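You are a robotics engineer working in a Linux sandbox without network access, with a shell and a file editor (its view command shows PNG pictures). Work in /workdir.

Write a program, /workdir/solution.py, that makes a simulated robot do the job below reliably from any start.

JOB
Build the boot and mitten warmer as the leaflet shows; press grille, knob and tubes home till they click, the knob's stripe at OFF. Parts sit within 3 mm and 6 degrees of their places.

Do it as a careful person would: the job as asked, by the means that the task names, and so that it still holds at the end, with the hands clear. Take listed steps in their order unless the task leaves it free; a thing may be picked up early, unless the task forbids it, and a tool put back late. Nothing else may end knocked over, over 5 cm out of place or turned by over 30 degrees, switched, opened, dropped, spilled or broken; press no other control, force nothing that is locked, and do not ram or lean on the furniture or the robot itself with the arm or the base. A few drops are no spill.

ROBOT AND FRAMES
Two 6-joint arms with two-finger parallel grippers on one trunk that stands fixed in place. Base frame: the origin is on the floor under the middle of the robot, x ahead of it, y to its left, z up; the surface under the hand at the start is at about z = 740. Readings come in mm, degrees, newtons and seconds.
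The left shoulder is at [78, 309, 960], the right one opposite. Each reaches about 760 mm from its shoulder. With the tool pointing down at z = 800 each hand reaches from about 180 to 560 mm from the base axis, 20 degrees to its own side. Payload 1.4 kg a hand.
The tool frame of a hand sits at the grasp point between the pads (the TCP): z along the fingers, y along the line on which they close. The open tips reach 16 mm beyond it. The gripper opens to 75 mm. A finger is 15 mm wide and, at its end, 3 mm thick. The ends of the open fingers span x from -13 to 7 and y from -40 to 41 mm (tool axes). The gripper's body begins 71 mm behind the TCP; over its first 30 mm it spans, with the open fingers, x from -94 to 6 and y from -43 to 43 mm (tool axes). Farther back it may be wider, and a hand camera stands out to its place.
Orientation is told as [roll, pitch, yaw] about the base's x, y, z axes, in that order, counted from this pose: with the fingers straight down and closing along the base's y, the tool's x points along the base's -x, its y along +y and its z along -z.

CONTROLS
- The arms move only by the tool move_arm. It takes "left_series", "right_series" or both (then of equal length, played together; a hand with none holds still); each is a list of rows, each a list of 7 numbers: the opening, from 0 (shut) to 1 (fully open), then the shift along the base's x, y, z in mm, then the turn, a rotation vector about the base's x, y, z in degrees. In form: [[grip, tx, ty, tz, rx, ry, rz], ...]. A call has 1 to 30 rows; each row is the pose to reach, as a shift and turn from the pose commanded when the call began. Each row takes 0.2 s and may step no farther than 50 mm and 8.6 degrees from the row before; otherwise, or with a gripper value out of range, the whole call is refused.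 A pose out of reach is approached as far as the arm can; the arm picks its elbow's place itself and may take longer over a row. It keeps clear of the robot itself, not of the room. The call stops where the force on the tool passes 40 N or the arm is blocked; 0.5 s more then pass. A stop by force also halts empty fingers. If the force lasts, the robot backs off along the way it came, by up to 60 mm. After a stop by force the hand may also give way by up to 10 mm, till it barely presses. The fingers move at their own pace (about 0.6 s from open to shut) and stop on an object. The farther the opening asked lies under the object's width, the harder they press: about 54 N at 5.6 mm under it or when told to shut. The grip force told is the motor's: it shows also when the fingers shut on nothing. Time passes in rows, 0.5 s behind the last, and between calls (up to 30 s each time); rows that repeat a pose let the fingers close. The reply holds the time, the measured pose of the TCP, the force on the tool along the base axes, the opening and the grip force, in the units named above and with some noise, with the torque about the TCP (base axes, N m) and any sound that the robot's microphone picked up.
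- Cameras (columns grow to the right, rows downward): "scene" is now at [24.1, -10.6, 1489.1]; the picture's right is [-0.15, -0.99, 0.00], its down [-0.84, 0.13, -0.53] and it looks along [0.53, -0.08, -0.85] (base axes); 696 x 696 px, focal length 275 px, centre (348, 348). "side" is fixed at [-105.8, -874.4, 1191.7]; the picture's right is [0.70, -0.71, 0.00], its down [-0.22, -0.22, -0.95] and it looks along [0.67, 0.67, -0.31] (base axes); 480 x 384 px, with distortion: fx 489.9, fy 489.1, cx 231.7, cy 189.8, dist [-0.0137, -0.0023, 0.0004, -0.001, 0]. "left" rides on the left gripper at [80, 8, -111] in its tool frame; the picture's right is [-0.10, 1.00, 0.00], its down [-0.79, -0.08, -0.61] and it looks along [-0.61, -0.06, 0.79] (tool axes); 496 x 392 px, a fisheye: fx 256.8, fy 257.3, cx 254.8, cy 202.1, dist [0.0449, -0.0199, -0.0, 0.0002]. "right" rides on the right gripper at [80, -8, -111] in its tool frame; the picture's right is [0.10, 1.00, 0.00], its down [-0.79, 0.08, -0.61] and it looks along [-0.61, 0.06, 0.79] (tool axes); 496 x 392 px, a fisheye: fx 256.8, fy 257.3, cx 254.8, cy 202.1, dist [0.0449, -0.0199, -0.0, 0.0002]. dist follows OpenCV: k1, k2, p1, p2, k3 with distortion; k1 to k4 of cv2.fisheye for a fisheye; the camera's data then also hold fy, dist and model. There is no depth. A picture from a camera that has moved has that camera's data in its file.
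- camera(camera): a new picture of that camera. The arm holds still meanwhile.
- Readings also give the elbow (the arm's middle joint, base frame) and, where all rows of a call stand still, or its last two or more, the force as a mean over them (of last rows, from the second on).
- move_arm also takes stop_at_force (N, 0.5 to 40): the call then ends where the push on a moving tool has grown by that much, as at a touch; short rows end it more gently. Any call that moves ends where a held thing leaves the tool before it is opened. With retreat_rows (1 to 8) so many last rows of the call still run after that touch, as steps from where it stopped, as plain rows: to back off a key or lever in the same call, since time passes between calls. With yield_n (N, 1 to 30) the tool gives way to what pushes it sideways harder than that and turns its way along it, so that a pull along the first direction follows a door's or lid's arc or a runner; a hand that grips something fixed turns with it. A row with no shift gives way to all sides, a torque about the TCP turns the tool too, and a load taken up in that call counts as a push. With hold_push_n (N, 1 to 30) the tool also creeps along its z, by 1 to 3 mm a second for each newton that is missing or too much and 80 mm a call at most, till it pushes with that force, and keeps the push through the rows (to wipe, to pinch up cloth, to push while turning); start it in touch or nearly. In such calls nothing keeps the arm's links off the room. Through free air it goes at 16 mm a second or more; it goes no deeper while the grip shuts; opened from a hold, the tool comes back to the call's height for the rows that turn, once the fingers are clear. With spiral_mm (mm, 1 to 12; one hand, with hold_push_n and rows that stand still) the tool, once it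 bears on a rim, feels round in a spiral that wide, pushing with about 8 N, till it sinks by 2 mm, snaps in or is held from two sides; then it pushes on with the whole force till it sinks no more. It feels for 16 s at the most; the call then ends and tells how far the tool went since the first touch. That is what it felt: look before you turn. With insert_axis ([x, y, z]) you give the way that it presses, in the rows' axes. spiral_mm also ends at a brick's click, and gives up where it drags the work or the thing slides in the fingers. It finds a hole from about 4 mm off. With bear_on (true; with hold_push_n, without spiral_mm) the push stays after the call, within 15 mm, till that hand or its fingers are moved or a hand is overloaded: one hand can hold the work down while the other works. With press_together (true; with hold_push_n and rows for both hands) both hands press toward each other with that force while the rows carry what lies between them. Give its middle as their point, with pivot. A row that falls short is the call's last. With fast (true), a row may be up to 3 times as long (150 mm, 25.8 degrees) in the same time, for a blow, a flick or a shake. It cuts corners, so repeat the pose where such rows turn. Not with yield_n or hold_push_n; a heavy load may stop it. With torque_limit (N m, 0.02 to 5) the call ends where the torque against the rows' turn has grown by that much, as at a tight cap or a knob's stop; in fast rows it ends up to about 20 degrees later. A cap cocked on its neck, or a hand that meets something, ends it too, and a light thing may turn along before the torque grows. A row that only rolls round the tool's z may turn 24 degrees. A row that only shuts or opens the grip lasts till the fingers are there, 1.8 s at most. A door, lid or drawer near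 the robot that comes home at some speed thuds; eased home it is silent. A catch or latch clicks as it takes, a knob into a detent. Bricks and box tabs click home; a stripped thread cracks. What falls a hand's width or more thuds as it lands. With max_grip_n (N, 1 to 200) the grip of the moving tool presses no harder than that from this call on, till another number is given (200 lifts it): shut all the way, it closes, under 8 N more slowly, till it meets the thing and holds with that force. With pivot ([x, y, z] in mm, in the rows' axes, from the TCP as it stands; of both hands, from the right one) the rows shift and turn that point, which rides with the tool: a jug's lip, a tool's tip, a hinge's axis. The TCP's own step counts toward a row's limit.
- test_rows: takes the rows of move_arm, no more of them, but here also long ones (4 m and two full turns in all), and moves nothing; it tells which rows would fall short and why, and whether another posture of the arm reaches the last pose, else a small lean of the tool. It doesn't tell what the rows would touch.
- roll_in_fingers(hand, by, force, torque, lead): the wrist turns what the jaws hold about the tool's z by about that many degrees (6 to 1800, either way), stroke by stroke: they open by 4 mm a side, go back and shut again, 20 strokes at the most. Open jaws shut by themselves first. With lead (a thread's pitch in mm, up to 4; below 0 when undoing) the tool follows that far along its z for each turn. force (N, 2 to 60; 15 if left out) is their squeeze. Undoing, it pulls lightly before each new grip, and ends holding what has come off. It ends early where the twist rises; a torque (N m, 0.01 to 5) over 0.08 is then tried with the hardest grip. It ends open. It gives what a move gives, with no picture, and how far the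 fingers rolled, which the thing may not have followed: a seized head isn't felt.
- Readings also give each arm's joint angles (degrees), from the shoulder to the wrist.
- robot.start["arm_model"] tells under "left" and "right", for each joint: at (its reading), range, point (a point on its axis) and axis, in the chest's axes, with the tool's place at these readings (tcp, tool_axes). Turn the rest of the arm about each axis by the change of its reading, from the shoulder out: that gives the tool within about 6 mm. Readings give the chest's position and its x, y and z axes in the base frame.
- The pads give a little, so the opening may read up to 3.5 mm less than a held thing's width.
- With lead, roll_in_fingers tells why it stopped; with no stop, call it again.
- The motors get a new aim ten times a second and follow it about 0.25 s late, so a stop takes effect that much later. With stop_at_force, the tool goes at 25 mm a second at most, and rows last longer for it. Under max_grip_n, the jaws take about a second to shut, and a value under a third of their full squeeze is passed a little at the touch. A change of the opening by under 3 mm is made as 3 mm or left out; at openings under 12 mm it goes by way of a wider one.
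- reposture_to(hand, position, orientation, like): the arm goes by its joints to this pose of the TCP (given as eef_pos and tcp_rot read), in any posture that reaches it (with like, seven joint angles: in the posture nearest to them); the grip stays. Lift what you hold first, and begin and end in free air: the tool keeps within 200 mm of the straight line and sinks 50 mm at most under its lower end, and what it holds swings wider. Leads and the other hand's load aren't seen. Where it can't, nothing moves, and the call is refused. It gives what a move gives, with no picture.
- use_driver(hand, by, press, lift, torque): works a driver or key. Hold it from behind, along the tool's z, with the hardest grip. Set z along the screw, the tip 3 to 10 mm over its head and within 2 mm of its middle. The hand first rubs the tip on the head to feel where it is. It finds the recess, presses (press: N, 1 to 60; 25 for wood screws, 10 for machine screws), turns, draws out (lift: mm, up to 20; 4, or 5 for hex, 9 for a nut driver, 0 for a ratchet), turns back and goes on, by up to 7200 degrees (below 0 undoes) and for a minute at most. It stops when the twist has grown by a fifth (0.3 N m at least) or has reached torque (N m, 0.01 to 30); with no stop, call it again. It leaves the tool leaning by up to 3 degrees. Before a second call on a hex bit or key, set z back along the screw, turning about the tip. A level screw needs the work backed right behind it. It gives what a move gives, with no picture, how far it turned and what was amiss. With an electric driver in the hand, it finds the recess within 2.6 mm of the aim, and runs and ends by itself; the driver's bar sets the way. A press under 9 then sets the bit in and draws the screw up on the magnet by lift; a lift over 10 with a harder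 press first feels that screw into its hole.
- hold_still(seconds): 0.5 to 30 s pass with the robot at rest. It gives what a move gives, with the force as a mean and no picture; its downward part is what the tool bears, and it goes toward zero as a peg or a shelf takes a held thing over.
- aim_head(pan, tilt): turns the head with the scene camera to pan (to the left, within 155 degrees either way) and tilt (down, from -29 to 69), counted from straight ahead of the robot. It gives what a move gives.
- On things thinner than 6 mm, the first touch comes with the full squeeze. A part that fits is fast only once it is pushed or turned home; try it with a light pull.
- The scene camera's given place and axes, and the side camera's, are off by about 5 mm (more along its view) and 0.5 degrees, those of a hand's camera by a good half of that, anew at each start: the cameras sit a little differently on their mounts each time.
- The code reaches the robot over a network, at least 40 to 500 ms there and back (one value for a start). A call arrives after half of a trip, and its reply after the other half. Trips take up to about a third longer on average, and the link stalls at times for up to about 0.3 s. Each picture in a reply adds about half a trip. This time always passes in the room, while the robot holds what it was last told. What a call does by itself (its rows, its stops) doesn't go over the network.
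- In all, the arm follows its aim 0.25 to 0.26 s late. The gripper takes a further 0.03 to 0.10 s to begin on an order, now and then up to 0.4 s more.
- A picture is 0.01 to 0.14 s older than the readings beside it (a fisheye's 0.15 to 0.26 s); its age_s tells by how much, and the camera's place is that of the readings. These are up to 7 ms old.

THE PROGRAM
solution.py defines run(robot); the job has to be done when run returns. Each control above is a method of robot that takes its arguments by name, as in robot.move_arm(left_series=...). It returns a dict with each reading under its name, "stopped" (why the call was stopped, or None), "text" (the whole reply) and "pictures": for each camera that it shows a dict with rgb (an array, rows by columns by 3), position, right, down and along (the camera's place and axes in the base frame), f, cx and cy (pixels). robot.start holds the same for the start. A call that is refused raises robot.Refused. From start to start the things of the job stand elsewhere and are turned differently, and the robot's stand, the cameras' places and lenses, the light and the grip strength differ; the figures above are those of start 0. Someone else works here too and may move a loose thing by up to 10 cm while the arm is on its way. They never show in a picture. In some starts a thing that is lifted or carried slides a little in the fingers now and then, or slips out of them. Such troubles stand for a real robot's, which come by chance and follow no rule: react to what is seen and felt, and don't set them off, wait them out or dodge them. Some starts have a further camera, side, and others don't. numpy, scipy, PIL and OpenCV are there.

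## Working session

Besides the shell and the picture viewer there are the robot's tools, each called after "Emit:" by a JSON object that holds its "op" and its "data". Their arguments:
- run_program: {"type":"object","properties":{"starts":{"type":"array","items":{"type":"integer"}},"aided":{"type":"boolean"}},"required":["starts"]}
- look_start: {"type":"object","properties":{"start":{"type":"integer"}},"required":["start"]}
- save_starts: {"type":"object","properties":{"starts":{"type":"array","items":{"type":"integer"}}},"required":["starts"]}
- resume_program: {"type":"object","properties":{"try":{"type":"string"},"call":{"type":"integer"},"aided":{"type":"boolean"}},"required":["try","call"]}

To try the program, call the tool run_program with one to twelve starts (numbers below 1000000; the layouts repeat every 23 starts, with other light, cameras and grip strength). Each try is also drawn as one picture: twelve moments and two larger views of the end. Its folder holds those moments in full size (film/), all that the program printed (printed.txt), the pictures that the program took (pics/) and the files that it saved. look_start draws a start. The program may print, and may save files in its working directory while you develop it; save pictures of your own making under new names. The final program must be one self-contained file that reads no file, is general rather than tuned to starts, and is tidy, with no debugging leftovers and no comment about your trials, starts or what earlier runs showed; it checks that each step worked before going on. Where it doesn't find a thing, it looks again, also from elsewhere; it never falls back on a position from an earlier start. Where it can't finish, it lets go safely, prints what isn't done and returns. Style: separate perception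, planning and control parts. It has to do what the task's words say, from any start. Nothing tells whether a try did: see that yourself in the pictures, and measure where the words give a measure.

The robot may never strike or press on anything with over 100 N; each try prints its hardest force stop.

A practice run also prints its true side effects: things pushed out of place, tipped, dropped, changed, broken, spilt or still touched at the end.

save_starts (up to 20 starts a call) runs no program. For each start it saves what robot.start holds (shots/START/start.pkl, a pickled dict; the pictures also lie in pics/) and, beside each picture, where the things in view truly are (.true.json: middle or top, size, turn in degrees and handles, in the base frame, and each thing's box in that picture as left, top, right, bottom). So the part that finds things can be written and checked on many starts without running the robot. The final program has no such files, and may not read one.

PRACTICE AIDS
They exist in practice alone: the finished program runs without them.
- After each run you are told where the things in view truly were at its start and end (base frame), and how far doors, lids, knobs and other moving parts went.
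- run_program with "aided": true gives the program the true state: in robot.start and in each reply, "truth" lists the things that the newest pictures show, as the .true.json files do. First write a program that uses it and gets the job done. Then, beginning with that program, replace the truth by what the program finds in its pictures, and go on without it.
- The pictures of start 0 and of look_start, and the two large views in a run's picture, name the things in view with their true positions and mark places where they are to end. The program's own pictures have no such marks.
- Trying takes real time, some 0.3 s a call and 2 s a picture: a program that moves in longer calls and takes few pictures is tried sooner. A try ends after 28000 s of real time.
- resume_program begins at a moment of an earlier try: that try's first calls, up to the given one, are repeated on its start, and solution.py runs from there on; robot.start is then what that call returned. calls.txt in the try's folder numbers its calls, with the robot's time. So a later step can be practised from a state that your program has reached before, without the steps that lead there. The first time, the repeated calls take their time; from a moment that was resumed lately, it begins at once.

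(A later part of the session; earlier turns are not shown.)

```bash
cd /workdir && cat src/a_geometry.py src/b_robot.py src/c_kit.py
```

```text
"""Builds the boot and mitten warmer with a two-armed robot.

Parts of this file: geometry, the models of robot and kit, calibration, perception,
planning, control, and the job itself.  Lengths are in mm, angles in radians unless a
name says degrees, and a pose is a 4 x 4 matrix.
"""
import itertools
from dataclasses import dataclass
from functools import cached_property, partial

import cv2
import numpy as np
from scipy.spatial.transform import Rotation

# ======================================================================================
# Geometry
# ======================================================================================

UP = np.array([0.0, 0.0, 1.0])
DEG = np.pi / 180


def unit(v):
    v = np.asarray(v, float)
    return v / (np.linalg.norm(v, axis=-1, keepdims=True) + 1e-12)


def turn(axis, angle):
    """Poses that turn about coordinate axis 0, 1 or 2; the angle may be an array."""
    angle = np.asarray(angle, float)
    i, j = (axis + 1) % 3, (axis + 2) % 3
    T = np.zeros(angle.shape + (4, 4))
    T[..., axis, axis] = T[..., 3, 3] = 1
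    T[..., i, i] = T[..., j, j] = np.cos(angle)
    T[..., j, i] = np.sin(angle)
    T[..., i, j] = -np.sin(angle)
    return T


def shift(x, y=None, z=None):
    """Poses that shift by a vector, or by three (arrays of) coordinates."""
    v = np.asarray(x, float) if y is None else np.stack(np.broadcast_arrays(x, y, z), -1)
    T = np.zeros(v.shape[:-1] + (4, 4)) + np.eye(4)
    T[..., :3, 3] = v
    return T


def twist(x):
    """Poses from six numbers: a shift and a rotation vector."""
    x = np.asarray(x, float)
    T = shift(x[..., :3])
    turns = Rotation.from_rotvec(x[..., 3:].reshape(-1, 3)).as_matrix()
    T[..., :3, :3] = turns.reshape(x.shape[:-1] + (3, 3))
    return T


def untwist(T):
    turns = Rotation.from_matrix(T[..., :3, :3].reshape(-1, 3, 3)).as_rotvec()
    return np.concatenate([T[..., :3, 3], turns.reshape(T.shape[:-2] + (3,))], -1)


def inverse(T):
    out = np.zeros_like(T)
    out[..., :3, :3] = np.swapaxes(T[..., :3, :3], -1, -2)
    out[..., :3, 3] = -(out[..., :3, :3] @ T[..., :3, 3:])[..., 0]
    out[..., 3, 3] = 1
    return out


def apply(T, points):
    """Points (..., M, 3) moved by poses (..., 4, 4)."""
    return np.asarray(points, float) @ np.swapaxes(T[..., :3, :3], -1, -2) + T[..., None, :3, 3]


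def origin(T):
    return T[..., :3, 3]


def heading_of(T):
    return np.arctan2(T[..., 1, 0], T[..., 0, 0])


def lean_of(T):
    """The angle between a pose's z axis and the vertical."""
    return np.arccos(np.clip(T[..., 2, 2], -1, 1))


def wrap(angle):
    return (angle + np.pi) % (2 * np.pi) - np.pi


def difference(A, B):
    """The shift and the turn, both in the outer axes, that lead from pose A to pose B."""
    d = untwist(B @ inverse(A))
    d[..., :3] = origin(B) - origin(A)
    return d


def displaced(T, d):
    """Pose T shifted and turned about its own origin, in the outer axes."""
    out = twist(d) @ T
    out[..., :3, 3] = origin(T) + np.asarray(d)[..., :3]
    return out


def between(A, B, shares):
    return displaced(A, np.asarray(shares, float)[:, None] * difference(A, B))


def aligned(T, axis):
    """Pose T turned by the least about its origin so that its z points along an axis."""
    swing = np.cross(T[:3, 2], unit(axis))
    angle = np.arctan2(np.linalg.norm(swing), T[:3, 2] @ unit(axis))
    about = unit(swing) if np.linalg.norm(swing) > 1e-6 else T[:3, 0]
    return displaced(T, np.r_[0, 0, 0, about * angle])


def variances(mm, degrees):
    """The covariance of a pose from deviations of its shift and turn (one or three each)."""
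    return np.diag(np.r_[np.ones(3) * mm, np.ones(3) * DEG * degrees] ** 2)


def carried_over(covariance, frame, point):
    """A covariance given about a frame's origin and in its axes, about a point in outer axes."""
    lever = np.cross(np.eye(3), point - origin(frame)).T
    A = np.block([[np.eye(3), lever], [np.zeros((3, 3)), np.eye(3)]])
    A = A @ np.kron(np.eye(2), frame[:3, :3])
    return A @ covariance @ A.T


def grid(*values):
    """All combinations of the values, as one flat array for each argument."""
    return [g.ravel() for g in np.meshgrid(*values, indexing="ij")]


@dataclass
class Solid:
    """A box (three half sizes) or a cylinder along z (radius and half length)."""
    pose: np.ndarray
    half: tuple

    def distance(self, points):
        local = np.abs((points - origin(self.pose)) @ self.pose[:3, :3])
        if len(self.half) == 2:
            local = np.stack([np.hypot(local[..., 0], local[..., 1]), local[..., 2]], -1)
        beyond = local - self.half
        return np.linalg.norm(np.maximum(beyond, 0), axis=-1) + np.minimum(beyond.max(-1), 0)

    def hides(self, eye, points, margin):
        """Which points the solid, grown by a margin, hides from an eye."""
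        start = (eye - origin(self.pose)) @ self.pose[:3, :3]
        way = (points - eye) @ self.pose[:3, :3] + 1e-9
        half = np.array(self.half) + margin
        flat = slice(0, 3) if len(half) == 3 else slice(2, 3)
        limit = half if len(half) == 3 else half[1]
        middle, span = -start[flat] / way[:, flat], limit / np.abs(way[:, flat])
        enters, leaves = (middle - span).max(1), (middle + span).min(1)
        if len(half) == 2:
            square = (way[:, :2] ** 2).sum(1)
            middle = -(way[:, :2] @ start[:2]) / square
            depth = middle ** 2 - (start[:2] @ start[:2] - half[0] ** 2) / square
            span = np.sign(depth) * np.sqrt(np.abs(depth))
            enters, leaves = np.maximum(enters, middle - span), np.minimum(leaves, middle + span)
        return np.maximum(enters, 0) < np.minimum(leaves, 1)

    def corners(self):
        """Points whose hull is the solid."""
        if len(self.half) == 2:
            a, z = grid(np.arange(20) * np.pi / 10, [-1, 1])
            local = np.c_[self.half[0] * np.cos(a), self.half[0] * np.sin(a), self.half[1] * z]
        else:
            local = np.stack(grid([-1, 1], [-1, 1], [-1, 1]), -1) * self.half
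        return apply(self.pose, local)

    @cached_property
    def bounds(self):
        corners = self.corners()
        return corners.min(0), corners.max(0)


def clearance(centres, radii, solids, enough=30.0):
    """The least gap between each set of balls (..., M, 3) and the solids, up to `enough`."""
    radii = np.broadcast_to(radii, centres.shape[:-1]).ravel()
    points = centres.reshape(-1, 3)
    gaps = np.full(len(points), enough)
    lowest = points[:, 2] - radii - enough
    for solid in solids:
        low, high = solid.bounds
        near = np.flatnonzero(lowest < high[2])
        for k in (0, 1):
            reach = radii[near] + enough + (high[k] - low[k]) / 2
            near = near[np.abs(points[near, k] - (high[k] + low[k]) / 2) < reach]
        if len(near):
            gaps[near] = np.minimum(gaps[near], solid.distance(points[near]) - radii[near])
    return gaps.reshape(centres.shape[:-1]).min(-1)


# ======================================================================================
# Model of the robot
# ======================================================================================

MIRROR = {"left": -1.0, "right": 1.0}
OTHER = {"left": "right", "right": "left"}
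JOINT_LOW = np.array([-100, -60, 20, -88, 2, -118]) * DEG
JOINT_HIGH = np.array([110, 118, 175, 88, 178, 118]) * DEG
STIFFNESS = np.array([80, 80, 80, 10, 10, 10]) * 1000.0      # N mm per radian
FLEX = np.array([6, 7, 6, 5, 4, 4]) / 100       # of the links, as a share of the motors' give
SHOULDER_OFFSET, UPPER_ARM, WRIST_LINK = 20.0, 264.0, 74.0
FOREARM = np.array([-60.0, 0.0, 245.0])
WRIST_TO_TOOL = np.array([44.0, 0.0, 166.3])
LINK_MASSES = ((1.3, (0, 0, 132)), (1.0, (-30, 0, 122)), (0.45, (0, 0, 37)), (0.37, (0, 0, 0)),
               (0.73, (15, 0, 82)))                          # kg, and where it is centred
FULL_OPENING = 75.0
POINTING_DOWN = turn(1, np.pi)
PINCH = np.array([0.0, 0.0, 8.0])           # the spot of the pads that is set on a part
TRUNK = [Solid(shift(0, 0, 1200), (60, 330)), Solid(shift(50, 0, 875), (120, 425, 22))]


def shoulder(side):
    return np.array([60.0, -300.0 * MIRROR[side], 960.0])


def link_frames(side, q):
    """The frames of the six joints and of the tool, for joint angles (..., 6)."""
    s = MIRROR[side]
    frames = [shift(shoulder(side)) @ turn(2, s * q[..., 0])]
    for j, link in ((1, [SHOULDER_OFFSET, 0, 0]), (2, [0, 0, UPPER_ARM]), (3, FOREARM)):
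        frames.append(frames[-1] @ shift(link) @ turn(1, q[..., j]))
    frames.append(frames[-1] @ shift(0, 0, WRIST_LINK) @ turn(0, s * (q[..., 4] - np.pi / 2)))
    frames.append(frames[-1] @ turn(2, s * q[..., 5]))
    frames.append(frames[-1] @ shift(WRIST_TO_TOOL))
    return frames


def forward(side, q):
    return link_frames(side, q)[-1]


def solve_joints(side, T):
    """Joint angles for tool poses; out of reach, the elbow's lies under its limit."""
    s = MIRROR[side]
    wrist = origin(T) - T[..., :3, :3] @ WRIST_TO_TOOL - shoulder(side)
    azimuth = np.arctan2(wrist[..., 1], wrist[..., 0])
    M = turn(2, -azimuth) @ T
    pitch = np.arctan2(M[..., 0, 2], M[..., 2, 2]) % (2 * np.pi)
    u = np.hypot(wrist[..., 0], wrist[..., 1]) - SHOULDER_OFFSET - WRIST_LINK * np.sin(pitch)
    v = wrist[..., 2] - WRIST_LINK * np.cos(pitch)
    fore = np.linalg.norm(FOREARM)
    cosine = (u * u + v * v - UPPER_ARM ** 2 - fore ** 2) / (2 * UPPER_ARM * fore)
    bend = np.arccos(np.clip(cosine, -1, 1))
    lift = np.arctan2(u, v) - np.arctan2(fore * np.sin(bend), UPPER_ARM + fore * np.cos(bend))
    elbow = bend + np.arctan2(-FOREARM[0], FOREARM[2])
    return np.stack([s * azimuth, lift, elbow, pitch - lift - elbow,
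                     np.pi / 2 + s * np.arcsin(np.clip(-M[..., 1, 2], -1, 1)),
                     s * np.arctan2(M[..., 1, 0], M[..., 1, 1])], -1)


def joint_margin(q):
    """How many degrees the joints are from their limits; a nearly straight elbow counts less."""
    room = np.minimum(q - JOINT_LOW, JOINT_HIGH - q) / DEG
    room[..., 2] = np.minimum(room[..., 2], ((q[..., 2] - JOINT_LOW[2]) / DEG - 2) / 2)
    return room.min(-1)


def joint_axes(side, frames):
    s = MIRROR[side]
    return [sign * frames[j][..., :3, axis]
            for j, (axis, sign) in enumerate(((2, s), (1, 1), (1, 1), (1, 1), (0, s), (2, s)))]


def joint_torques(side, q, force, point):
    """The joint torques (N mm) with which the hand exerts a force at a point."""
    frames = link_frames(side, q)
    return np.array([axis @ np.cross(point - origin(frames[j]), force)
                     for j, axis in enumerate(joint_axes(side, frames))])


def gravity_torques(side, q):
    """Roughly the torques (N m) that the arm's own weight puts on its joints."""
    frames = link_frames(side, q)
    axes = joint_axes(side, frames)
    torques, weight, moment = np.zeros(q.shape), 0, 0
    for j, (mass, centre) in reversed(list(enumerate(LINK_MASSES, 1))):
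        weight += 9.81 * mass
        moment = moment + 9.81 * mass * apply(frames[j], [centre])[..., 0, :]
        lever = (moment - weight * origin(frames[j])) / 1000
        torques[..., j] = axes[j][..., 1] * lever[..., 0] - axes[j][..., 0] * lever[..., 1]
    return torques


def tool_pose(heading, tilt):
    """The tool at the origin, its fingers leaning from straight down towards a heading."""
    return turn(2, heading) @ turn(1, -np.asarray(tilt, float)) @ POINTING_DOWN


def finger_thickness(z):
    return np.interp(z, [-50, 16], [25, 3])


def finger_balls():
    """Balls (x, y, z, radius) that fill a finger, y counted outwards from its pad."""
    balls = []
    for z in (14.5, 11, 6, 0, -7, -15, -24, -35, -48, -61):
        r = min(finger_thickness(z) / 2, 12)
        back = np.interp(z, [-58, -36, 8, 16], [-94, -50, -14, -7])
        count = int(np.ceil((7 - back - 2 * r) / max(1.6 * r, 5))) + 1
        balls += [(x, r, z, r) for x in np.linspace(back + r, 7 - r, count)]
    return np.array(balls)


FINGER_BALLS = finger_balls()


def hand_balls(side, opening):
    """Centres, in the tool frame, and radii of balls that fill the hand and its camera."""
    beside = -8 * MIRROR[side]
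    balls = [(x, sign * (y + opening / 2), z, r) for sign in (-1, 1) for x, y, z, r in FINGER_BALLS]
    balls += [(x, y, -80, 13) for x in (-83, -57, -31, -5) for y in (-32, -11, 11, 32)]
    balls += [(-44, 0, z, 32) for z in (-105, -130, -155)] + [(-84, 0, -100, 20)]
    balls += [(x, beside, -119, 9) for x in (-4, 12, 28, 44, 60)] + [(84, beside, -117, 20)]
    balls = np.array(balls, float)
    return balls[:, :3], balls[:, 3]


LINK_BALLS = (
    (1, [(0, 0, z, 42) for z in (90, 150, 210)] + [(0, 0, 264, 58)]),
    (2, [(-55, 0, z, 40) for z in (10, 60, 110, 160, 205)] + [(-60, 0, 245, 45)]),
    (3, [(-62, 0, 74, 40), (-35, 0, 55, 38), (0, 0, 35, 38), (0, 0, 74, 42)]),
)


def link_balls(side, q):
    """Centres and radii of balls that fill the arm between shoulder and hand."""
    frames = link_frames(side, q)
    centres = [apply(frames[j], np.array(balls)[:, :3]) for j, balls in LINK_BALLS]
    radii = np.array([ball[3] for _, balls in LINK_BALLS for ball in balls], float)
    return np.concatenate(centres, -2), radii


def nominal_camera(side):
    """The hand camera's pose in the tool frame as designed."""
    s = -MIRROR[side]
    axes = np.array([[-0.0973 * s, 0.9953, 0], [-0.787, -0.0766 * s, -0.612],
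                     [-0.6095, -0.0595 * s, 0.7905]]).T
    T = shift(80, 8 * s, -111.5)
    T[:3, :3] = Rotation.from_matrix(axes).as_matrix()
    return T


# ======================================================================================
# Model of the kit
# ======================================================================================

TABLE_HEIGHT = 740.0
TABLE = Solid(shift(700, 0, TABLE_HEIGHT - 100), (900, 1200, 100))
WORK_AREA = np.array([[180.0, -760.0], [1000.0, 760.0]])      # where things are looked for


class Shape:
    """A body made of convex pieces, each given by points whose hull it is."""

    def __init__(self, colour, hulls, seeds):
        self.colour, self.hulls = colour, hulls
        self.seeds = np.stack(grid([-seeds, 0, seeds], [-seeds, 0, seeds], 0), -1)

    def outwards(self, points, directions, eye):
        return unit(np.cross(points - eye, directions))

    def core(self, pose, outline):
        """Points that are seen well within the outline."""
        return (outline[::2] + origin(pose)) / 2

    def outline(self, pose, eye, count=120):
        """Points on the outline as an eye sees it, and its direction there, anticlockwise."""
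        along = unit(origin(pose) - eye)
        across = unit(np.cross(along, [0.01, 1, 0.02]))
        axes = np.array([across, np.cross(across, along), along]).T

        def flatten(points):
            local = (points - eye) @ axes
            return local[:, :2] / np.maximum(local[:, 2:], 1)

        loops = []
        for hull in self.hulls:
            points = apply(pose, hull)
            order = cv2.convexHull(np.float32(1000 * flatten(points)), returnPoints=False)[:, 0]
            loops.append(points[np.r_[order, order[0]]])
        flats = [flatten(loop) for loop in loops]
        lengths = [np.r_[0, np.cumsum(np.linalg.norm(np.diff(f, axis=0), axis=1))] for f in flats]
        step = max(length[-1] for length in lengths) / count
        points, directions = [], []
        for loop, length in zip(loops, lengths):
            at = np.interp(np.arange(step / 2, length[-1], step), length, np.arange(len(loop)))
            k = at.astype(int)
            way = loop[k + 1] - loop[k]
            spots = loop[k] + (at - k)[:, None] * way
            outside = np.ones(len(k), bool)
            for other, flat in zip(loops, flats):
                if other is not loop:
                    normals = unit(np.diff(flat, axis=0)[:, ::-1] * [1, -1])
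                    beyond = ((flatten(spots)[:, None] - flat[:-1]) * normals).sum(-1).max(1)
                    outside &= beyond > step / 4
            points.append(spots[outside])
            directions.append(unit(way[outside]))
        return np.concatenate(points), np.concatenate(directions)


class Block(Shape):
    """A box that stands on the table, with its origin in the middle of its top."""

    def __init__(self, colour, size, clutter=0.0):
        self.half, self.clutter = np.array(size) / 2, clutter
        self.top = TABLE_HEIGHT + size[2]
        super().__init__(colour, [Solid(shift(0, 0, -self.half[2]), self.half).corners()], 20)

    def solids(self, pose):
        """The box, and a bar for the pegs or other clutter along its top."""
        box = Solid(pose @ shift(0, 0, -self.half[2]), self.half)
        bar = Solid(pose, (self.half[0] - 22, 13, self.clutter))
        return [box, bar] if self.clutter else [box]

    def stances(self):
        return shift(0, 0, self.top) @ turn(2, np.arange(0, 180, 5) * DEG)


class Plate(Block):
    """A block that is known by the outline of its top and of the holes (x, y, radius) in it."""

    def __init__(self, colour, size, holes):
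        super().__init__(colour, size)
        corners = np.array([(1, -1, 0), (1, 1, 0), (-1, 1, 0), (-1, -1, 0)]) * self.half
        points, directions = [], []
        for a, b in zip(corners, np.roll(corners, -1, 0)):
            points.append(np.linspace(a, b, int(np.linalg.norm(b - a) / 5))[1:-1])
            directions.append(np.tile(unit(b - a), (len(points[-1]), 1)))
        angles = np.arange(0, 360, 9) * DEG
        spokes = np.c_[np.cos(angles), np.sin(angles), 0 * angles]
        for x, y, radius in holes:
            points.append([x, y, 0] + radius * spokes)
            directions.append(np.cross(spokes, UP))
        self.points, self.directions = np.concatenate(points), np.concatenate(directions)

    def outline(self, pose, eye, count=120):
        every = 1 if count > 100 else 4
        return apply(pose, self.points[::every]), self.directions[::every] @ pose[:3, :3].T

    def outwards(self, points, directions, eye):
        return np.cross(directions, UP)

    def core(self, pose, outline):
        return apply(pose, np.c_[np.arange(-140, 141, 20), np.full(15, 5), np.zeros(15)])

    def stances(self):
        return shift(0, 0, self.top) @ turn(2, np.arange(0, 360, 5) * DEG)


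class Tent(Shape):
    """A folded card that stands on the table, with its origin in the middle of its front."""

    def __init__(self, colour, width, height, lean):
        self.half, self.lean = np.array([0, width / 2, height / 2]), lean
        super().__init__(colour, [Solid(np.eye(4), self.half).corners()], 40)

    def solids(self, pose):
        return [Solid(pose @ shift(45, 0, 0), self.half + [52, 8, 8])]

    def stances(self):
        return (turn(2, np.arange(-45, 46, 3) * DEG)
                @ shift(0, 0, TABLE_HEIGHT + self.half[2] * np.cos(self.lean)) @ turn(1, self.lean))


class Kind(Shape):
    """A turned part, its origin halfway up its axis.

    Each profile lists (radius, height) of a convex piece; `holds` are the heights at which
    the pads may take it, and `width` is its diameter there.
    """

    def __init__(self, name, colour, profiles, width, holds):
        self.name, self.width = name, width
        self.length = max(z for profile in profiles for _, z in profile)
        self.radius = max(r for profile in profiles for r, _ in profile)
        self.holds = np.array(holds) - self.length / 2
        self.profiles = [np.array(profile, float) - [0, self.length / 2] for profile in profiles]
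        angles = np.arange(48) * np.pi / 24
        spokes = np.c_[np.cos(angles), np.sin(angles), 0 * angles]
        super().__init__(colour, [np.concatenate([r * spokes + z * UP for r, z in profile])
                                  for profile in self.profiles], 5)

    def solids(self, pose):
        return [Solid(pose @ shift(0, 0, (p[0, 1] + p[-1, 1]) / 2),
                      (p[:, 0].max(), (p[-1, 1] - p[0, 1]) / 2)) for p in self.profiles]

    def balls(self):
        """Centres and radii of balls that fill the part."""
        balls = []
        for profile in self.profiles:
            radius, low, high = profile[:, 0].max(), profile[0, 1], profile[-1, 1]
            r = min(radius, (high - low) / 2, 8)
            for z, a in zip(*grid(np.linspace(low + r, high - r, int((high - low) / 16) + 1),
                                  np.arange(8) * np.pi / 4)):
                balls.append(((radius - r) * np.cos(a), (radius - r) * np.sin(a), z, r))
        return np.array(balls)[:, :3], np.array(balls)[:, 3]

    def standing(self, height=TABLE_HEIGHT):
        return shift(0, 0, height + self.length / 2)

    def lying(self, headings, height=TABLE_HEIGHT):
        return shift(0, 0, height + self.radius) @ turn(2, headings) @ turn(1, np.pi / 2)


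IMPELLER = Kind("impeller", "yellow", [[(22, 0), (22, 4), (9, 11)], [(6.5, 8), (6.5, 26)]],
                13, [20, 23])
GRILLE = Kind("grille", "teal", [[(24.5, 0), (24.5, 7)], [(28, 6), (28, 21)]], 56, [13, 16, 18.5])
KNOB = Kind("knob", "red", [[(16, 0), (16, 19)]], 32, [11, 14, 16.5])
CARTRIDGE = Kind("cartridge", "dark", [[(12.7, 0), (12.7, 40)]], 25.4, [31, 34, 37])
SHORT_TUBE = Kind("short tube", "grey", [[(16, 0), (16, 90)]], 32, [45, 57, 69, 80])
LONG_TUBE = Kind("long tube", "dark", [[(16, 0), (16, 135)]], 32, [68, 84, 99, 113, 125])
MITTEN = Kind("mitten nozzle", "blue",
              [[(12, 0), (12, 18)], [(16.5, 17), (16.5, 30), (13, 68), (9, 75), (3, 78)]],
              33, [28, 36, 44])
BOOT = Kind("boot nozzle", "orange",
            [[(12, 0), (12, 18)], [(17, 17), (22.5, 27), (22, 52), (16, 68)]], 45, [34, 40, 46])
TUBES = (SHORT_TUBE, LONG_TUBE)

WELL, SHAFT = (-95.0, -34.0), (105.0, -34.0)
CARTRIDGE_HOLES = [(-20.0, -34.0), (36.0, -34.0)]
MIDDLE_SOCKETS = [(-37.0, 38.0), (37.0, 38.0)]
OUTER_SOCKETS = [(-111.0, 38.0), (111.0, 38.0)]
BASE = Plate("white", (298, 147.8, 55),
             [(*WELL, 24.4)] + [(*hole, 13.05) for hole in CARTRIDGE_HOLES]
             + [(*hole, 15.9) for hole in MIDDLE_SOCKETS + OUTER_SOCKETS])
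TUBE_BOARD = Block("pine", (250, 70, 12), clutter=14)
NOZZLE_RACK = Block("pine", (250, 70, 18))
LEAFLET = Tent("white", 420, 301, 30.5 * DEG)


@dataclass(eq=False)
class Seat:
    """The place of one part; heights count from the base's top."""
    kind: Kind
    spot: tuple
    bottom: float           # of the part when it is home
    depth: float            # how far it sinks from where it first can touch
    clicks: bool = False
    on: "Seat" = None       # the seat of the part that carries it
    recess: float = 0.0     # how far the fingertips may follow the part into the base

    def pose(self):
        """In the base's frame; the knob's stripe, its x axis, points to OFF."""
        return shift(*self.spot, self.bottom + self.kind.length / 2) @ turn(2, np.pi / 2)


def leaflet_steps():
    """The seats in the leaflet's order; those within one list may be filled in any order."""
    short = [Seat(SHORT_TUBE, spot, -20, 20, True) for spot in MIDDLE_SOCKETS]
    long = [Seat(LONG_TUBE, spot, -20, 20, True) for spot in OUTER_SOCKETS]
    return [[Seat(IMPELLER, WELL, -20, 20, recess=14)],
            [Seat(GRILLE, WELL, -6, 6, True)],
            [Seat(KNOB, SHAFT, 1, 11, True)],
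            [Seat(CARTRIDGE, spot, -20, 20) for spot in CARTRIDGE_HOLES],
            short, [Seat(MITTEN, tube.spot, 53, 17, on=tube) for tube in short],
            long, [Seat(BOOT, tube.spot, 98, 17, on=tube) for tube in long]]


@dataclass(eq=False)
class Thing:
    """One thing in the room; its pose is None while nobody knows where it is."""
    shape: Shape
    pose: np.ndarray = None
    seat: Seat = None
    held: bool = False


class World:
    """What is believed about the things on the table."""

    def __init__(self, steps):
        self.base = Thing(BASE)
        self.parts = [Thing(seat.kind) for step in steps for seat in step]
        self.fixtures = [Thing(LEAFLET), Thing(NOZZLE_RACK), Thing(TUBE_BOARD)]
        self.table_edge = None          # corners of the table top, anticlockwise

    def spots(self, area, step, inset=0.0):
        """A grid over an area (two corners) of the table, at height 0."""
        spots = np.stack(grid(*(np.arange(a, b + 1, step) for a, b in area.T), 0), -1)
        if self.table_edge is not None:
            for a, b in zip(self.table_edge, np.roll(self.table_edge, -1, 0)):
                spots = spots[(spots[:, :2] - a) @ unit([a[1] - b[1], b[0] - a[0]]) > inset]
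        return spots

    def known(self, without=()):
        return [thing for thing in [self.base] + self.fixtures + self.parts
                if thing.pose is not None and not any(thing is other for other in without)]

    def loose(self, kind=None):
        return [part for part in self.parts
                if part.seat is None and not part.held and kind in (None, part.shape)]

    def part_in(self, seat):
        return next((part for part in self.parts if seat and part.seat is seat), None)

    def solids(self, without=()):
        solids = [solid for thing in self.known(without) for solid in thing.shape.solids(thing.pose)]
        if self.base.pose is not None and not any(part.seat for part in self.parts if part.shape is KNOB):
            solids.append(Solid(self.base.pose @ shift(*SHAFT, 6), (3, 6)))
        return solids

    def place_base(self, pose):
        """Moves the base, and with it all that is built in."""
        for part in self.parts:
            if part.seat:
                part.pose = pose @ inverse(self.base.pose) @ part.pose
        self.base.pose = pose

    def goal(self, seat):
        """The pose that a part is to have in a seat."""
        carrier = self.part_in(seat.on)
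        if carrier is None:
            return self.base.pose @ seat.pose()
        return carrier.pose @ inverse(seat.on.pose()) @ seat.pose()
```

```bash
cd /workdir && cat src/d_calibration.py src/e_vision.py
```

```text
# ======================================================================================
# Calibration: where arms, cameras and base truly are
# ======================================================================================

def spread(mm, degrees):
    return np.sqrt(np.diag(variances(mm, degrees)))


class Calibration:
    """A Kalman filter for the errors of both arms and of the cameras, and for the base's pose.

    The world is the frame in which the table is level and the base stood where the head
    camera first saw it.  Methods that take a state `x` also take a stack of states.
    """

    ARM_ERRORS = {
        "mount": spread(9, 1.3),
        "offset": np.full(6, 2.0) * DEG,
        "sag": np.array([0, 0.05, 0.08, 0.15, 0.15, 0.15]) * DEG,         # per N m
        "play": np.array([0.1, 0.02, 0.02, 0.05, 0.05, 0.05]) * DEG,
        "tool": spread(1.5, 0.3),
        "camera": spread(2.5, 0.35),
        "wander": spread(0.5, 0.12),               # what is left over, and changes with posture
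    }
    USUAL_SAG = np.array([0, 0.04, 0.1, 0.2, 0.2, 0]) * DEG
    USUAL_PLAY = np.array([-0.13, 0, 0, 0, 0, 0]) * DEG

    def __init__(self):
        blocks = {(side, name): size for side in MIRROR for name, size in self.ARM_ERRORS.items()}
        blocks.update(scene=spread(6, 0.6), base=spread(0, 0))
        self.at = {key: slice(6 * k, 6 * k + 6) for k, key in enumerate(blocks)}
        self.x = np.zeros(6 * len(blocks))
        self.P = np.diag(np.concatenate(list(blocks.values())) ** 2)
        self.first_base = np.eye(4)
        self.last_posture = {side: np.zeros(6) for side in MIRROR}

    def error(self, key, x=None):
        return (self.x if x is None else x)[..., self.at[key]]

    def base(self, x=None):
        return displaced(self.first_base, self.error("base", x))

    def joint_errors(self, side, q, play, x=None):
        return (self.error((side, "offset"), x)
                + (self.error((side, "sag"), x) + self.USUAL_SAG) * gravity_torques(side, q)
                + (self.error((side, "play"), x) + self.USUAL_PLAY) * play)

    def ends(self, side, x=None):
        """The corrections that come before and after the arm's nominal chain."""
        centre = shift(shoulder(side))
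        return (centre @ twist(self.error((side, "mount"), x)) @ inverse(centre),
                twist(self.error((side, "tool"), x) + self.error((side, "wander"), x)))

    def tool(self, side, q, play=0, x=None):
        """The true pose of the tool for joint readings."""
        before, after = self.ends(side, x)
        return before @ forward(side, q + self.joint_errors(side, q, play, x)) @ after

    def joints(self, side, T, play=0):
        """The joint readings at which the tool truly has a pose."""
        before, after = self.ends(side)
        q = solve_joints(side, inverse(before) @ T @ inverse(after))
        return q - self.joint_errors(side, q, play)

    def link_balls(self, side, q):
        centres, radii = link_balls(side, q + self.joint_errors(side, q, 0))
        return apply(self.ends(side)[0], centres), radii

    def hand_camera(self, side, q, play, x=None):
        mount = nominal_camera(side) @ twist(self.error((side, "camera"), x))
        return self.tool(side, q, play, x) @ mount

    def scene_camera(self, told, x=None):
        return told @ twist(self.error("scene", x))

    def doubt_base(self, mm, degrees):
        """Allows for the base having slid on the table."""
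        self.P[self.at["base"], self.at["base"]] += variances((mm, mm, 0), (0, 0, degrees))

    def move_base(self, pose):
        """Takes the base to have been put down near a new pose."""
        self.first_base = pose
        self.x[self.at["base"]] = 0
        self.P[self.at["base"], :] = self.P[:, self.at["base"]] = 0

    def note_posture(self, side, q):
        """Forgets as much of the arm's wandering error as it has moved since the last picture."""
        kept = np.exp(-np.abs(q - self.last_posture[side]).max() / (20 * DEG))
        self.last_posture[side] = q
        at = self.at[side, "wander"]
        self.x[at] *= kept
        self.P[at, :] *= kept
        self.P[:, at] *= kept
        self.P[at, at] += (1 - kept ** 2) * np.diag(self.ARM_ERRORS["wander"] ** 2)

    def linearise(self, appears, x):
        """A predicted pose at state x, and how it changes with the state."""
        poses = appears(np.vstack([x, x + 1e-4 * np.eye(len(x))]))
        return poses[0], difference(poses[0], poses[1:]).T / 1e-4

    def uncertainty(self, appears):
        H = self.linearise(appears, self.x)[1]
        return H @ self.P @ H.T

    def observe(self, appears, seen, covariance):
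        """Takes in a seen pose, which the function `appears` predicts from the state."""
        x = self.x
        for _ in range(3):
            expected, H = self.linearise(appears, x)
            gain = self.P @ H.T @ np.linalg.inv(H @ self.P @ H.T + covariance)
            x = self.x + gain @ (difference(expected, seen) + H @ (x - self.x))
        kept = np.eye(len(x)) - gain @ H
        self.x, self.P = x, kept @ self.P @ kept.T + gain @ covariance @ gain.T


# ======================================================================================
# Perception: what one picture shows
# ======================================================================================

TABLE_RGB = np.array([125.0, 97.0, 71.0])
COLOURS = {     # ranges of log lightness, log red/green and log blue/green, balanced on the table
    "white": [((5.0, 9), (-0.13, 0.12), (-0.13, 0.18))],
    "grey": [((4.47, 5.4), (-0.12, 0.11), (-0.12, 0.18))],
    "dark": [((0, 4.5), (-0.25, 0.12), (-0.15, 0.18)), ((0, 3.85), (-1, 0.3), (-1, 0.2)),
             ((0, 4.9), (-2, -0.1), (-2, -0.12))],
    "teal": [((0, 4.7), (-0.35, -0.045), (-0.2, 0.1))],
    "blue": [((0, 9), (-3, -0.22), (0.16, 3))],
    "red": [((0, 9), (0.45, 4), (-0.5, 0.2))],
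    "orange": [((0, 9), (0.36, 0.9), (-4, -0.55))],
    "yellow": [((0, 9), (0.0, 0.34), (-4, -0.62))],
    "pine": [((4.72, 9), (0.1, 0.32), (-0.6, -0.3))],
    "table": [((4.1, 5.0), (0.13, 0.34), (-0.4, -0.15))],
}


class View:
    """A picture with the pose of its camera; `hidden` marks where it shows nothing of use."""

    def __init__(self, picture, pose):
        self.pose = pose
        self.rgb = cv2.GaussianBlur(np.float32(picture["rgb"]), (0, 0), 0.6)
        self.focal = np.array([picture["f"], picture.get("fy", picture["f"])], float)
        self.centre = np.array([picture["cx"], picture["cy"]], float)
        self.fisheye = picture["dist"] if picture.get("model") == "fisheye" else None
        self.hidden = np.ones(self.rgb.shape[:2], np.float32)
        self.hidden[3:-3, 3:-3] = 0
        if self.fisheye is not None:
            rows, columns = np.indices(self.hidden.shape)
            self.hidden[np.hypot(columns - self.centre[0], rows - self.centre[1]) > 268] = 1
        if self.fisheye is None:
            self.centre -= 0.5
        self.tones, self.likenesses = None, {}
        self.rims = np.zeros_like(self.hidden)          # marks the edges of the base's top
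        self.shows_base = False

    @property
    def eye(self):
        return origin(self.pose)

    def pixels(self, points):
        local = (points - self.eye) @ self.pose[:3, :3]
        if self.fisheye is None:
            return self.centre + self.focal * local[..., :2] / np.maximum(local[..., 2:], 1)
        off_axis = np.hypot(local[..., 0], local[..., 1]) + 1e-9
        angle = np.minimum(np.arctan2(off_axis, local[..., 2]), 1.5)
        bent = angle * np.polyval([*self.fisheye[::-1], 1], angle ** 2)
        return self.centre + self.focal * local[..., :2] * (bent / off_axis)[..., None]

    def sample(self, image, pixels):
        flat = np.float32(np.clip(pixels, -9, 2000)).reshape(-1, 2)
        padded = np.resize(flat, (len(flat) // 1000 + 1, 1000, 2))
        values = cv2.remap(image, padded, None, cv2.INTER_LINEAR, borderMode=cv2.BORDER_REPLICATE)
        return values.reshape(-1, *image.shape[2:])[:len(flat)].reshape(
            pixels.shape[:-1] + image.shape[2:])

    def pixel_size(self, point):
        """How many mm a pixel spans at a point."""
        return np.linalg.norm(point - self.eye) / self.focal[0]

    def cover(self, image, points, grown=2):
        """Marks the hull of some points in an image."""
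        hull = cv2.convexHull(np.int32(np.round(np.clip(self.pixels(points), -3000, 3000))))
        cv2.fillConvexPoly(image, hull, 1)
        cv2.polylines(image, [hull], True, 1, 2 * grown + 1)

    def mark_rims(self, points, directions):
        ends = np.int32(np.round(self.pixels(points[:, None] + directions[:, None] * [[-2.5], [2.5]])))
        cv2.polylines(self.rims, list(ends), False, 1, 3)

    def hide_balls(self, centres, radii):
        ahead = (centres - self.eye) @ self.pose[:3, 2]
        for pixel, depth, radius in zip(self.pixels(centres), ahead, radii):
            if depth > radius:
                size = int(self.focal[0] * radius / depth) + 2
                cv2.circle(self.hidden, tuple(int(v) for v in pixel), size, 1, -1)

    def table_colour(self, solids):
        """The colour of the bare table, or None if too little of it is in view."""
        points = np.stack(grid(np.arange(300, 720, 12), np.arange(-480, 480, 12), TABLE_HEIGHT), -1)
        colours = self.sample(self.rgb, self.pixels(points[self.sees(points, solids, 10)]))
        red, green, blue = colours.T
        colours = colours[(red > 1.1 * green) & (green > 1.1 * blue)]
        return np.median(colours, 0) if len(colours) > 150 else None

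    def balance(self, table_colour):
        logs = np.log(self.rgb * np.float32(TABLE_RGB / table_colour) + 12)
        self.tones = (logs.mean(-1), logs[..., 0] - logs[..., 1], logs[..., 2] - logs[..., 1])

    def likeness(self, colour):
        """An image of how well, from 0 to 1, each pixel matches a colour."""
        if colour not in self.likenesses:
            matches = [np.min([np.minimum(tone - low, high - tone) / blur for tone, (low, high), blur
                               in zip(self.tones, ranges, (0.25, 0.08, 0.08))], 0)
                       for ranges in COLOURS[colour]]
            self.likenesses[colour] = np.float32(np.clip(0.5 + np.max(matches, 0), 0, 1))
        return self.likenesses[colour]

    def sees(self, points, solids=(), margin=2.0):
        seen = self.sample(self.hidden, self.pixels(points)) < 0.01
        for solid in solids:
            outside = solid.distance(points) > margin
            seen &= ~np.where(outside, solid.hides(self.eye, points, margin),
                              solid.hides(self.eye, points, -1.5))
        return seen


def filled(corners):
    """Corner points together with points on all the lines between them."""
    corners = np.array(corners, float)
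    return np.linspace(corners[:, None], corners[None, :], 6).reshape(-1, 3)


class Fingers:
    """The fingers at some opening, as the camera on their hand sees them."""

    BACK_EDGE = np.array([(-13, 0.0, 8), (-45, 1.75, -30)])         # y counts out from the pad
    OUTER_EDGE = np.array([(5.6, 3.3, 13), (5.9, 7.5, -11.7), (6.3, 19.7, -42)])
    CORNERS = [(6, 0.3, 15.5), (-7, 0, 15.5), (-13, 0, 8), (-50, 2, -36), (-94, 4, -58),
               (6, 4, -68), (6, 2.5, 15.5), (6, 22, -47), (6, 23, -68), (-94, 23, -68)]

    def __init__(self, opening):
        self.opening = opening

    def placed(self, points, sign):
        return (np.array(points, float) + [0, self.opening / 2, 0]) * [1, sign, 1]

    def outline(self, pose, eye, count=None):
        points, directions = [], []
        for sign, (edge, sense) in itertools.product((-1, 1), ((self.BACK_EDGE, 1),
                                                               (self.OUTER_EDGE, -1))):
            line = apply(pose, self.placed(edge, sign))
            for a, b in zip(line, line[1:]):
                points.append(np.linspace(a, b, 22)[1:-1])
                directions.append(np.tile(sense * sign * unit(b - a), (20, 1)))
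        return np.concatenate(points), np.concatenate(directions)

    def hide(self, view, tool):
        hulls = [self.placed(self.CORNERS, -1), self.placed(self.CORNERS, 1),
                 np.stack(grid([-94, 6], [-45, 45], [-78, -64]), -1),
                 np.stack(grid([-75, -8], [-36, 36], [-190, -78]), -1)]
        for hull in hulls:
            view.cover(view.hidden, apply(tool, filled(hull)))


def find_edges(view, pixels, normals, reach, inside):
    """The offsets along their normals of edges near some pixels, and which of them are clear.

    `inside` names the colour within the outline, or is the step in colour that leads into it.
    """
    steps = np.arange(-reach - 1.5, reach + 1.6, 0.5)
    probes = pixels[:, None] + steps[:, None] * normals[:, None]
    colours = view.sample(view.rgb, probes)
    slopes = colours[:, :-2] - colours[:, 2:]
    steps, probes = steps[1:-1], probes[:, 1:-1]
    appeal = np.exp(-0.5 * (steps / reach) ** 2)
    if isinstance(inside, str):
        slopes = np.linalg.norm(slopes, axis=-1)
        inner, outer = (view.sample(view.likeness(inside), probes + way * normals[:, None])
                        for way in (-2, 2))
        appeal = appeal * (0.15 + inner) * (1.25 - outer) * (1 - view.sample(view.rims, probes))
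    else:
        slopes = slopes @ unit(inside)
    peaks = np.zeros(slopes.shape, bool)
    peaks[:, 2:-2] = slopes[:, 2:-2] >= np.maximum(slopes[:, 1:-3], slopes[:, 3:-1])
    scores = slopes * appeal * (peaks & (slopes > 6))
    best = scores.argmax(1).clip(2)
    before, peak, after = (slopes[np.arange(len(best)), best + k] for k in (-2, 0, 2))
    offsets = steps[best] + np.clip((before - after) / (2 * (before - 2 * peak + after) - 1e-6), -1, 1)
    free = view.sample(view.hidden, pixels + offsets[:, None] * normals) < 0.01
    return offsets, (scores.max(1, initial=0) > 0.5) & free


@dataclass
class Fit:
    pose: np.ndarray
    covariance: np.ndarray
    support: float          # the share of the visible outline that lies on an edge
    visible: float          # the share of the outline that is in view


def fit_pose(views, shape, start, prior, solids=(), reaches=(6, 4, 2, 2), contrast=None,
             expected=None):
    """Fits a shape's outline to the edges in some views.

    `prior` is the covariance of its pose about the expected one, by default about the start.
    """
    pose, expected = start, start if expected is None else expected
    trust = np.linalg.inv(prior + variances(1e-3, 1e-4))
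    for reach in reaches:
        slopes, offsets, total, shown = [], [], 0, 0
        for view in views:
            points, directions = shape.outline(pose, view.eye)
            seen = view.sees(points, solids)
            total, shown = total + len(seen), shown + seen.sum()
            points, directions = points[seen], directions[seen]
            pixels = view.pixels(points)
            normals = unit(view.pixels(points + 0.1 * directions) - pixels)[:, ::-1] * [-1, 1]
            offset, clear = find_edges(view, pixels, normals, reach,
                                       shape.colour if contrast is None else contrast)
            moved = view.pixels(points[:, None] + 0.1 * np.eye(3)) - pixels[:, None]
            slope = (moved * normals[:, None]).sum(-1) / 0.1
            slopes.append(np.c_[slope, np.cross(points - origin(pose), slope)][clear])
            offsets.append(offset[clear])
        slopes, offsets = np.concatenate(slopes), np.concatenate(offsets)
        step, pull = np.zeros(6), trust @ difference(pose, expected)
        for scale in reach * np.array([1, 0.5, 0.3, 0.2, 0.2]):
            weights = 1 / (1 + ((offsets - slopes @ step) / scale) ** 2) / 0.7 ** 2
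            information = slopes.T @ (weights[:, None] * slopes) + trust
            step = np.linalg.solve(information, slopes.T @ (weights * offsets) + pull)
        pose = displaced(pose, step)
    support = (np.abs(offsets - slopes @ step) < 0.9).sum() / max(shown, 1)
    return Fit(pose, np.linalg.inv(information), support, shown / total)


def match(view, shape, stance, shifts, blocked, slack):
    """How well a shape's colour fills its outline and ends there, for several shifts of a pose.

    Returns scores, of which 1 is the best, and the shares of the outline that are in view.
    """
    points, directions = shape.outline(stance, view.eye, 40)
    band = slack + view.pixel_size(origin(stance))
    outwards = band * shape.outwards(points, directions, view.eye)
    probes = np.concatenate([points + outwards, points - outwards, shape.core(stance, points)])
    pixels = view.pixels(probes + shifts[:, None])
    like, free = view.sample(view.likeness(shape.colour), pixels), 1 - view.sample(blocked, pixels)
    n = len(points)
    outside = (like * free)[:, :n].sum(1) / (free[:, :n].sum(1) + 0.05 * n)
    inside = (like * free)[:, n:].sum(1) / (free[:, n:].sum(1) + 0.05 * n)
    return inside - outside, np.minimum(free[:, :n].mean(1), free[:, n:].mean(1))


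def search(view, shape, stances, spots, blocked, step):
    """The best score and pose of a shape at spots a step apart, in stances given at the origin."""
    seeds = view.pixels(spots[:, None] + origin(stances[0]) + shape.seeds)
    coloured = view.sample(view.likeness(shape.colour) * (1 - blocked), seeds)
    spots = spots[coloured.mean(1) > 0.3]
    cells = np.unique(np.round(spots / 120), axis=0, return_inverse=True)[1].ravel()
    best = (0.0, None)
    for cell, stance in itertools.product(np.unique(cells), stances):
        here = spots[cells == cell]
        middle = here.mean(0)
        scores, shown = match(view, shape, shift(middle) @ stance, here - middle, blocked, step / 2)
        scores = scores * np.clip(shown / 0.6, 0, 1)
        if scores.max() > best[0]:
            best = (scores.max(), shift(here[scores.argmax()]) @ stance)
    return best
```

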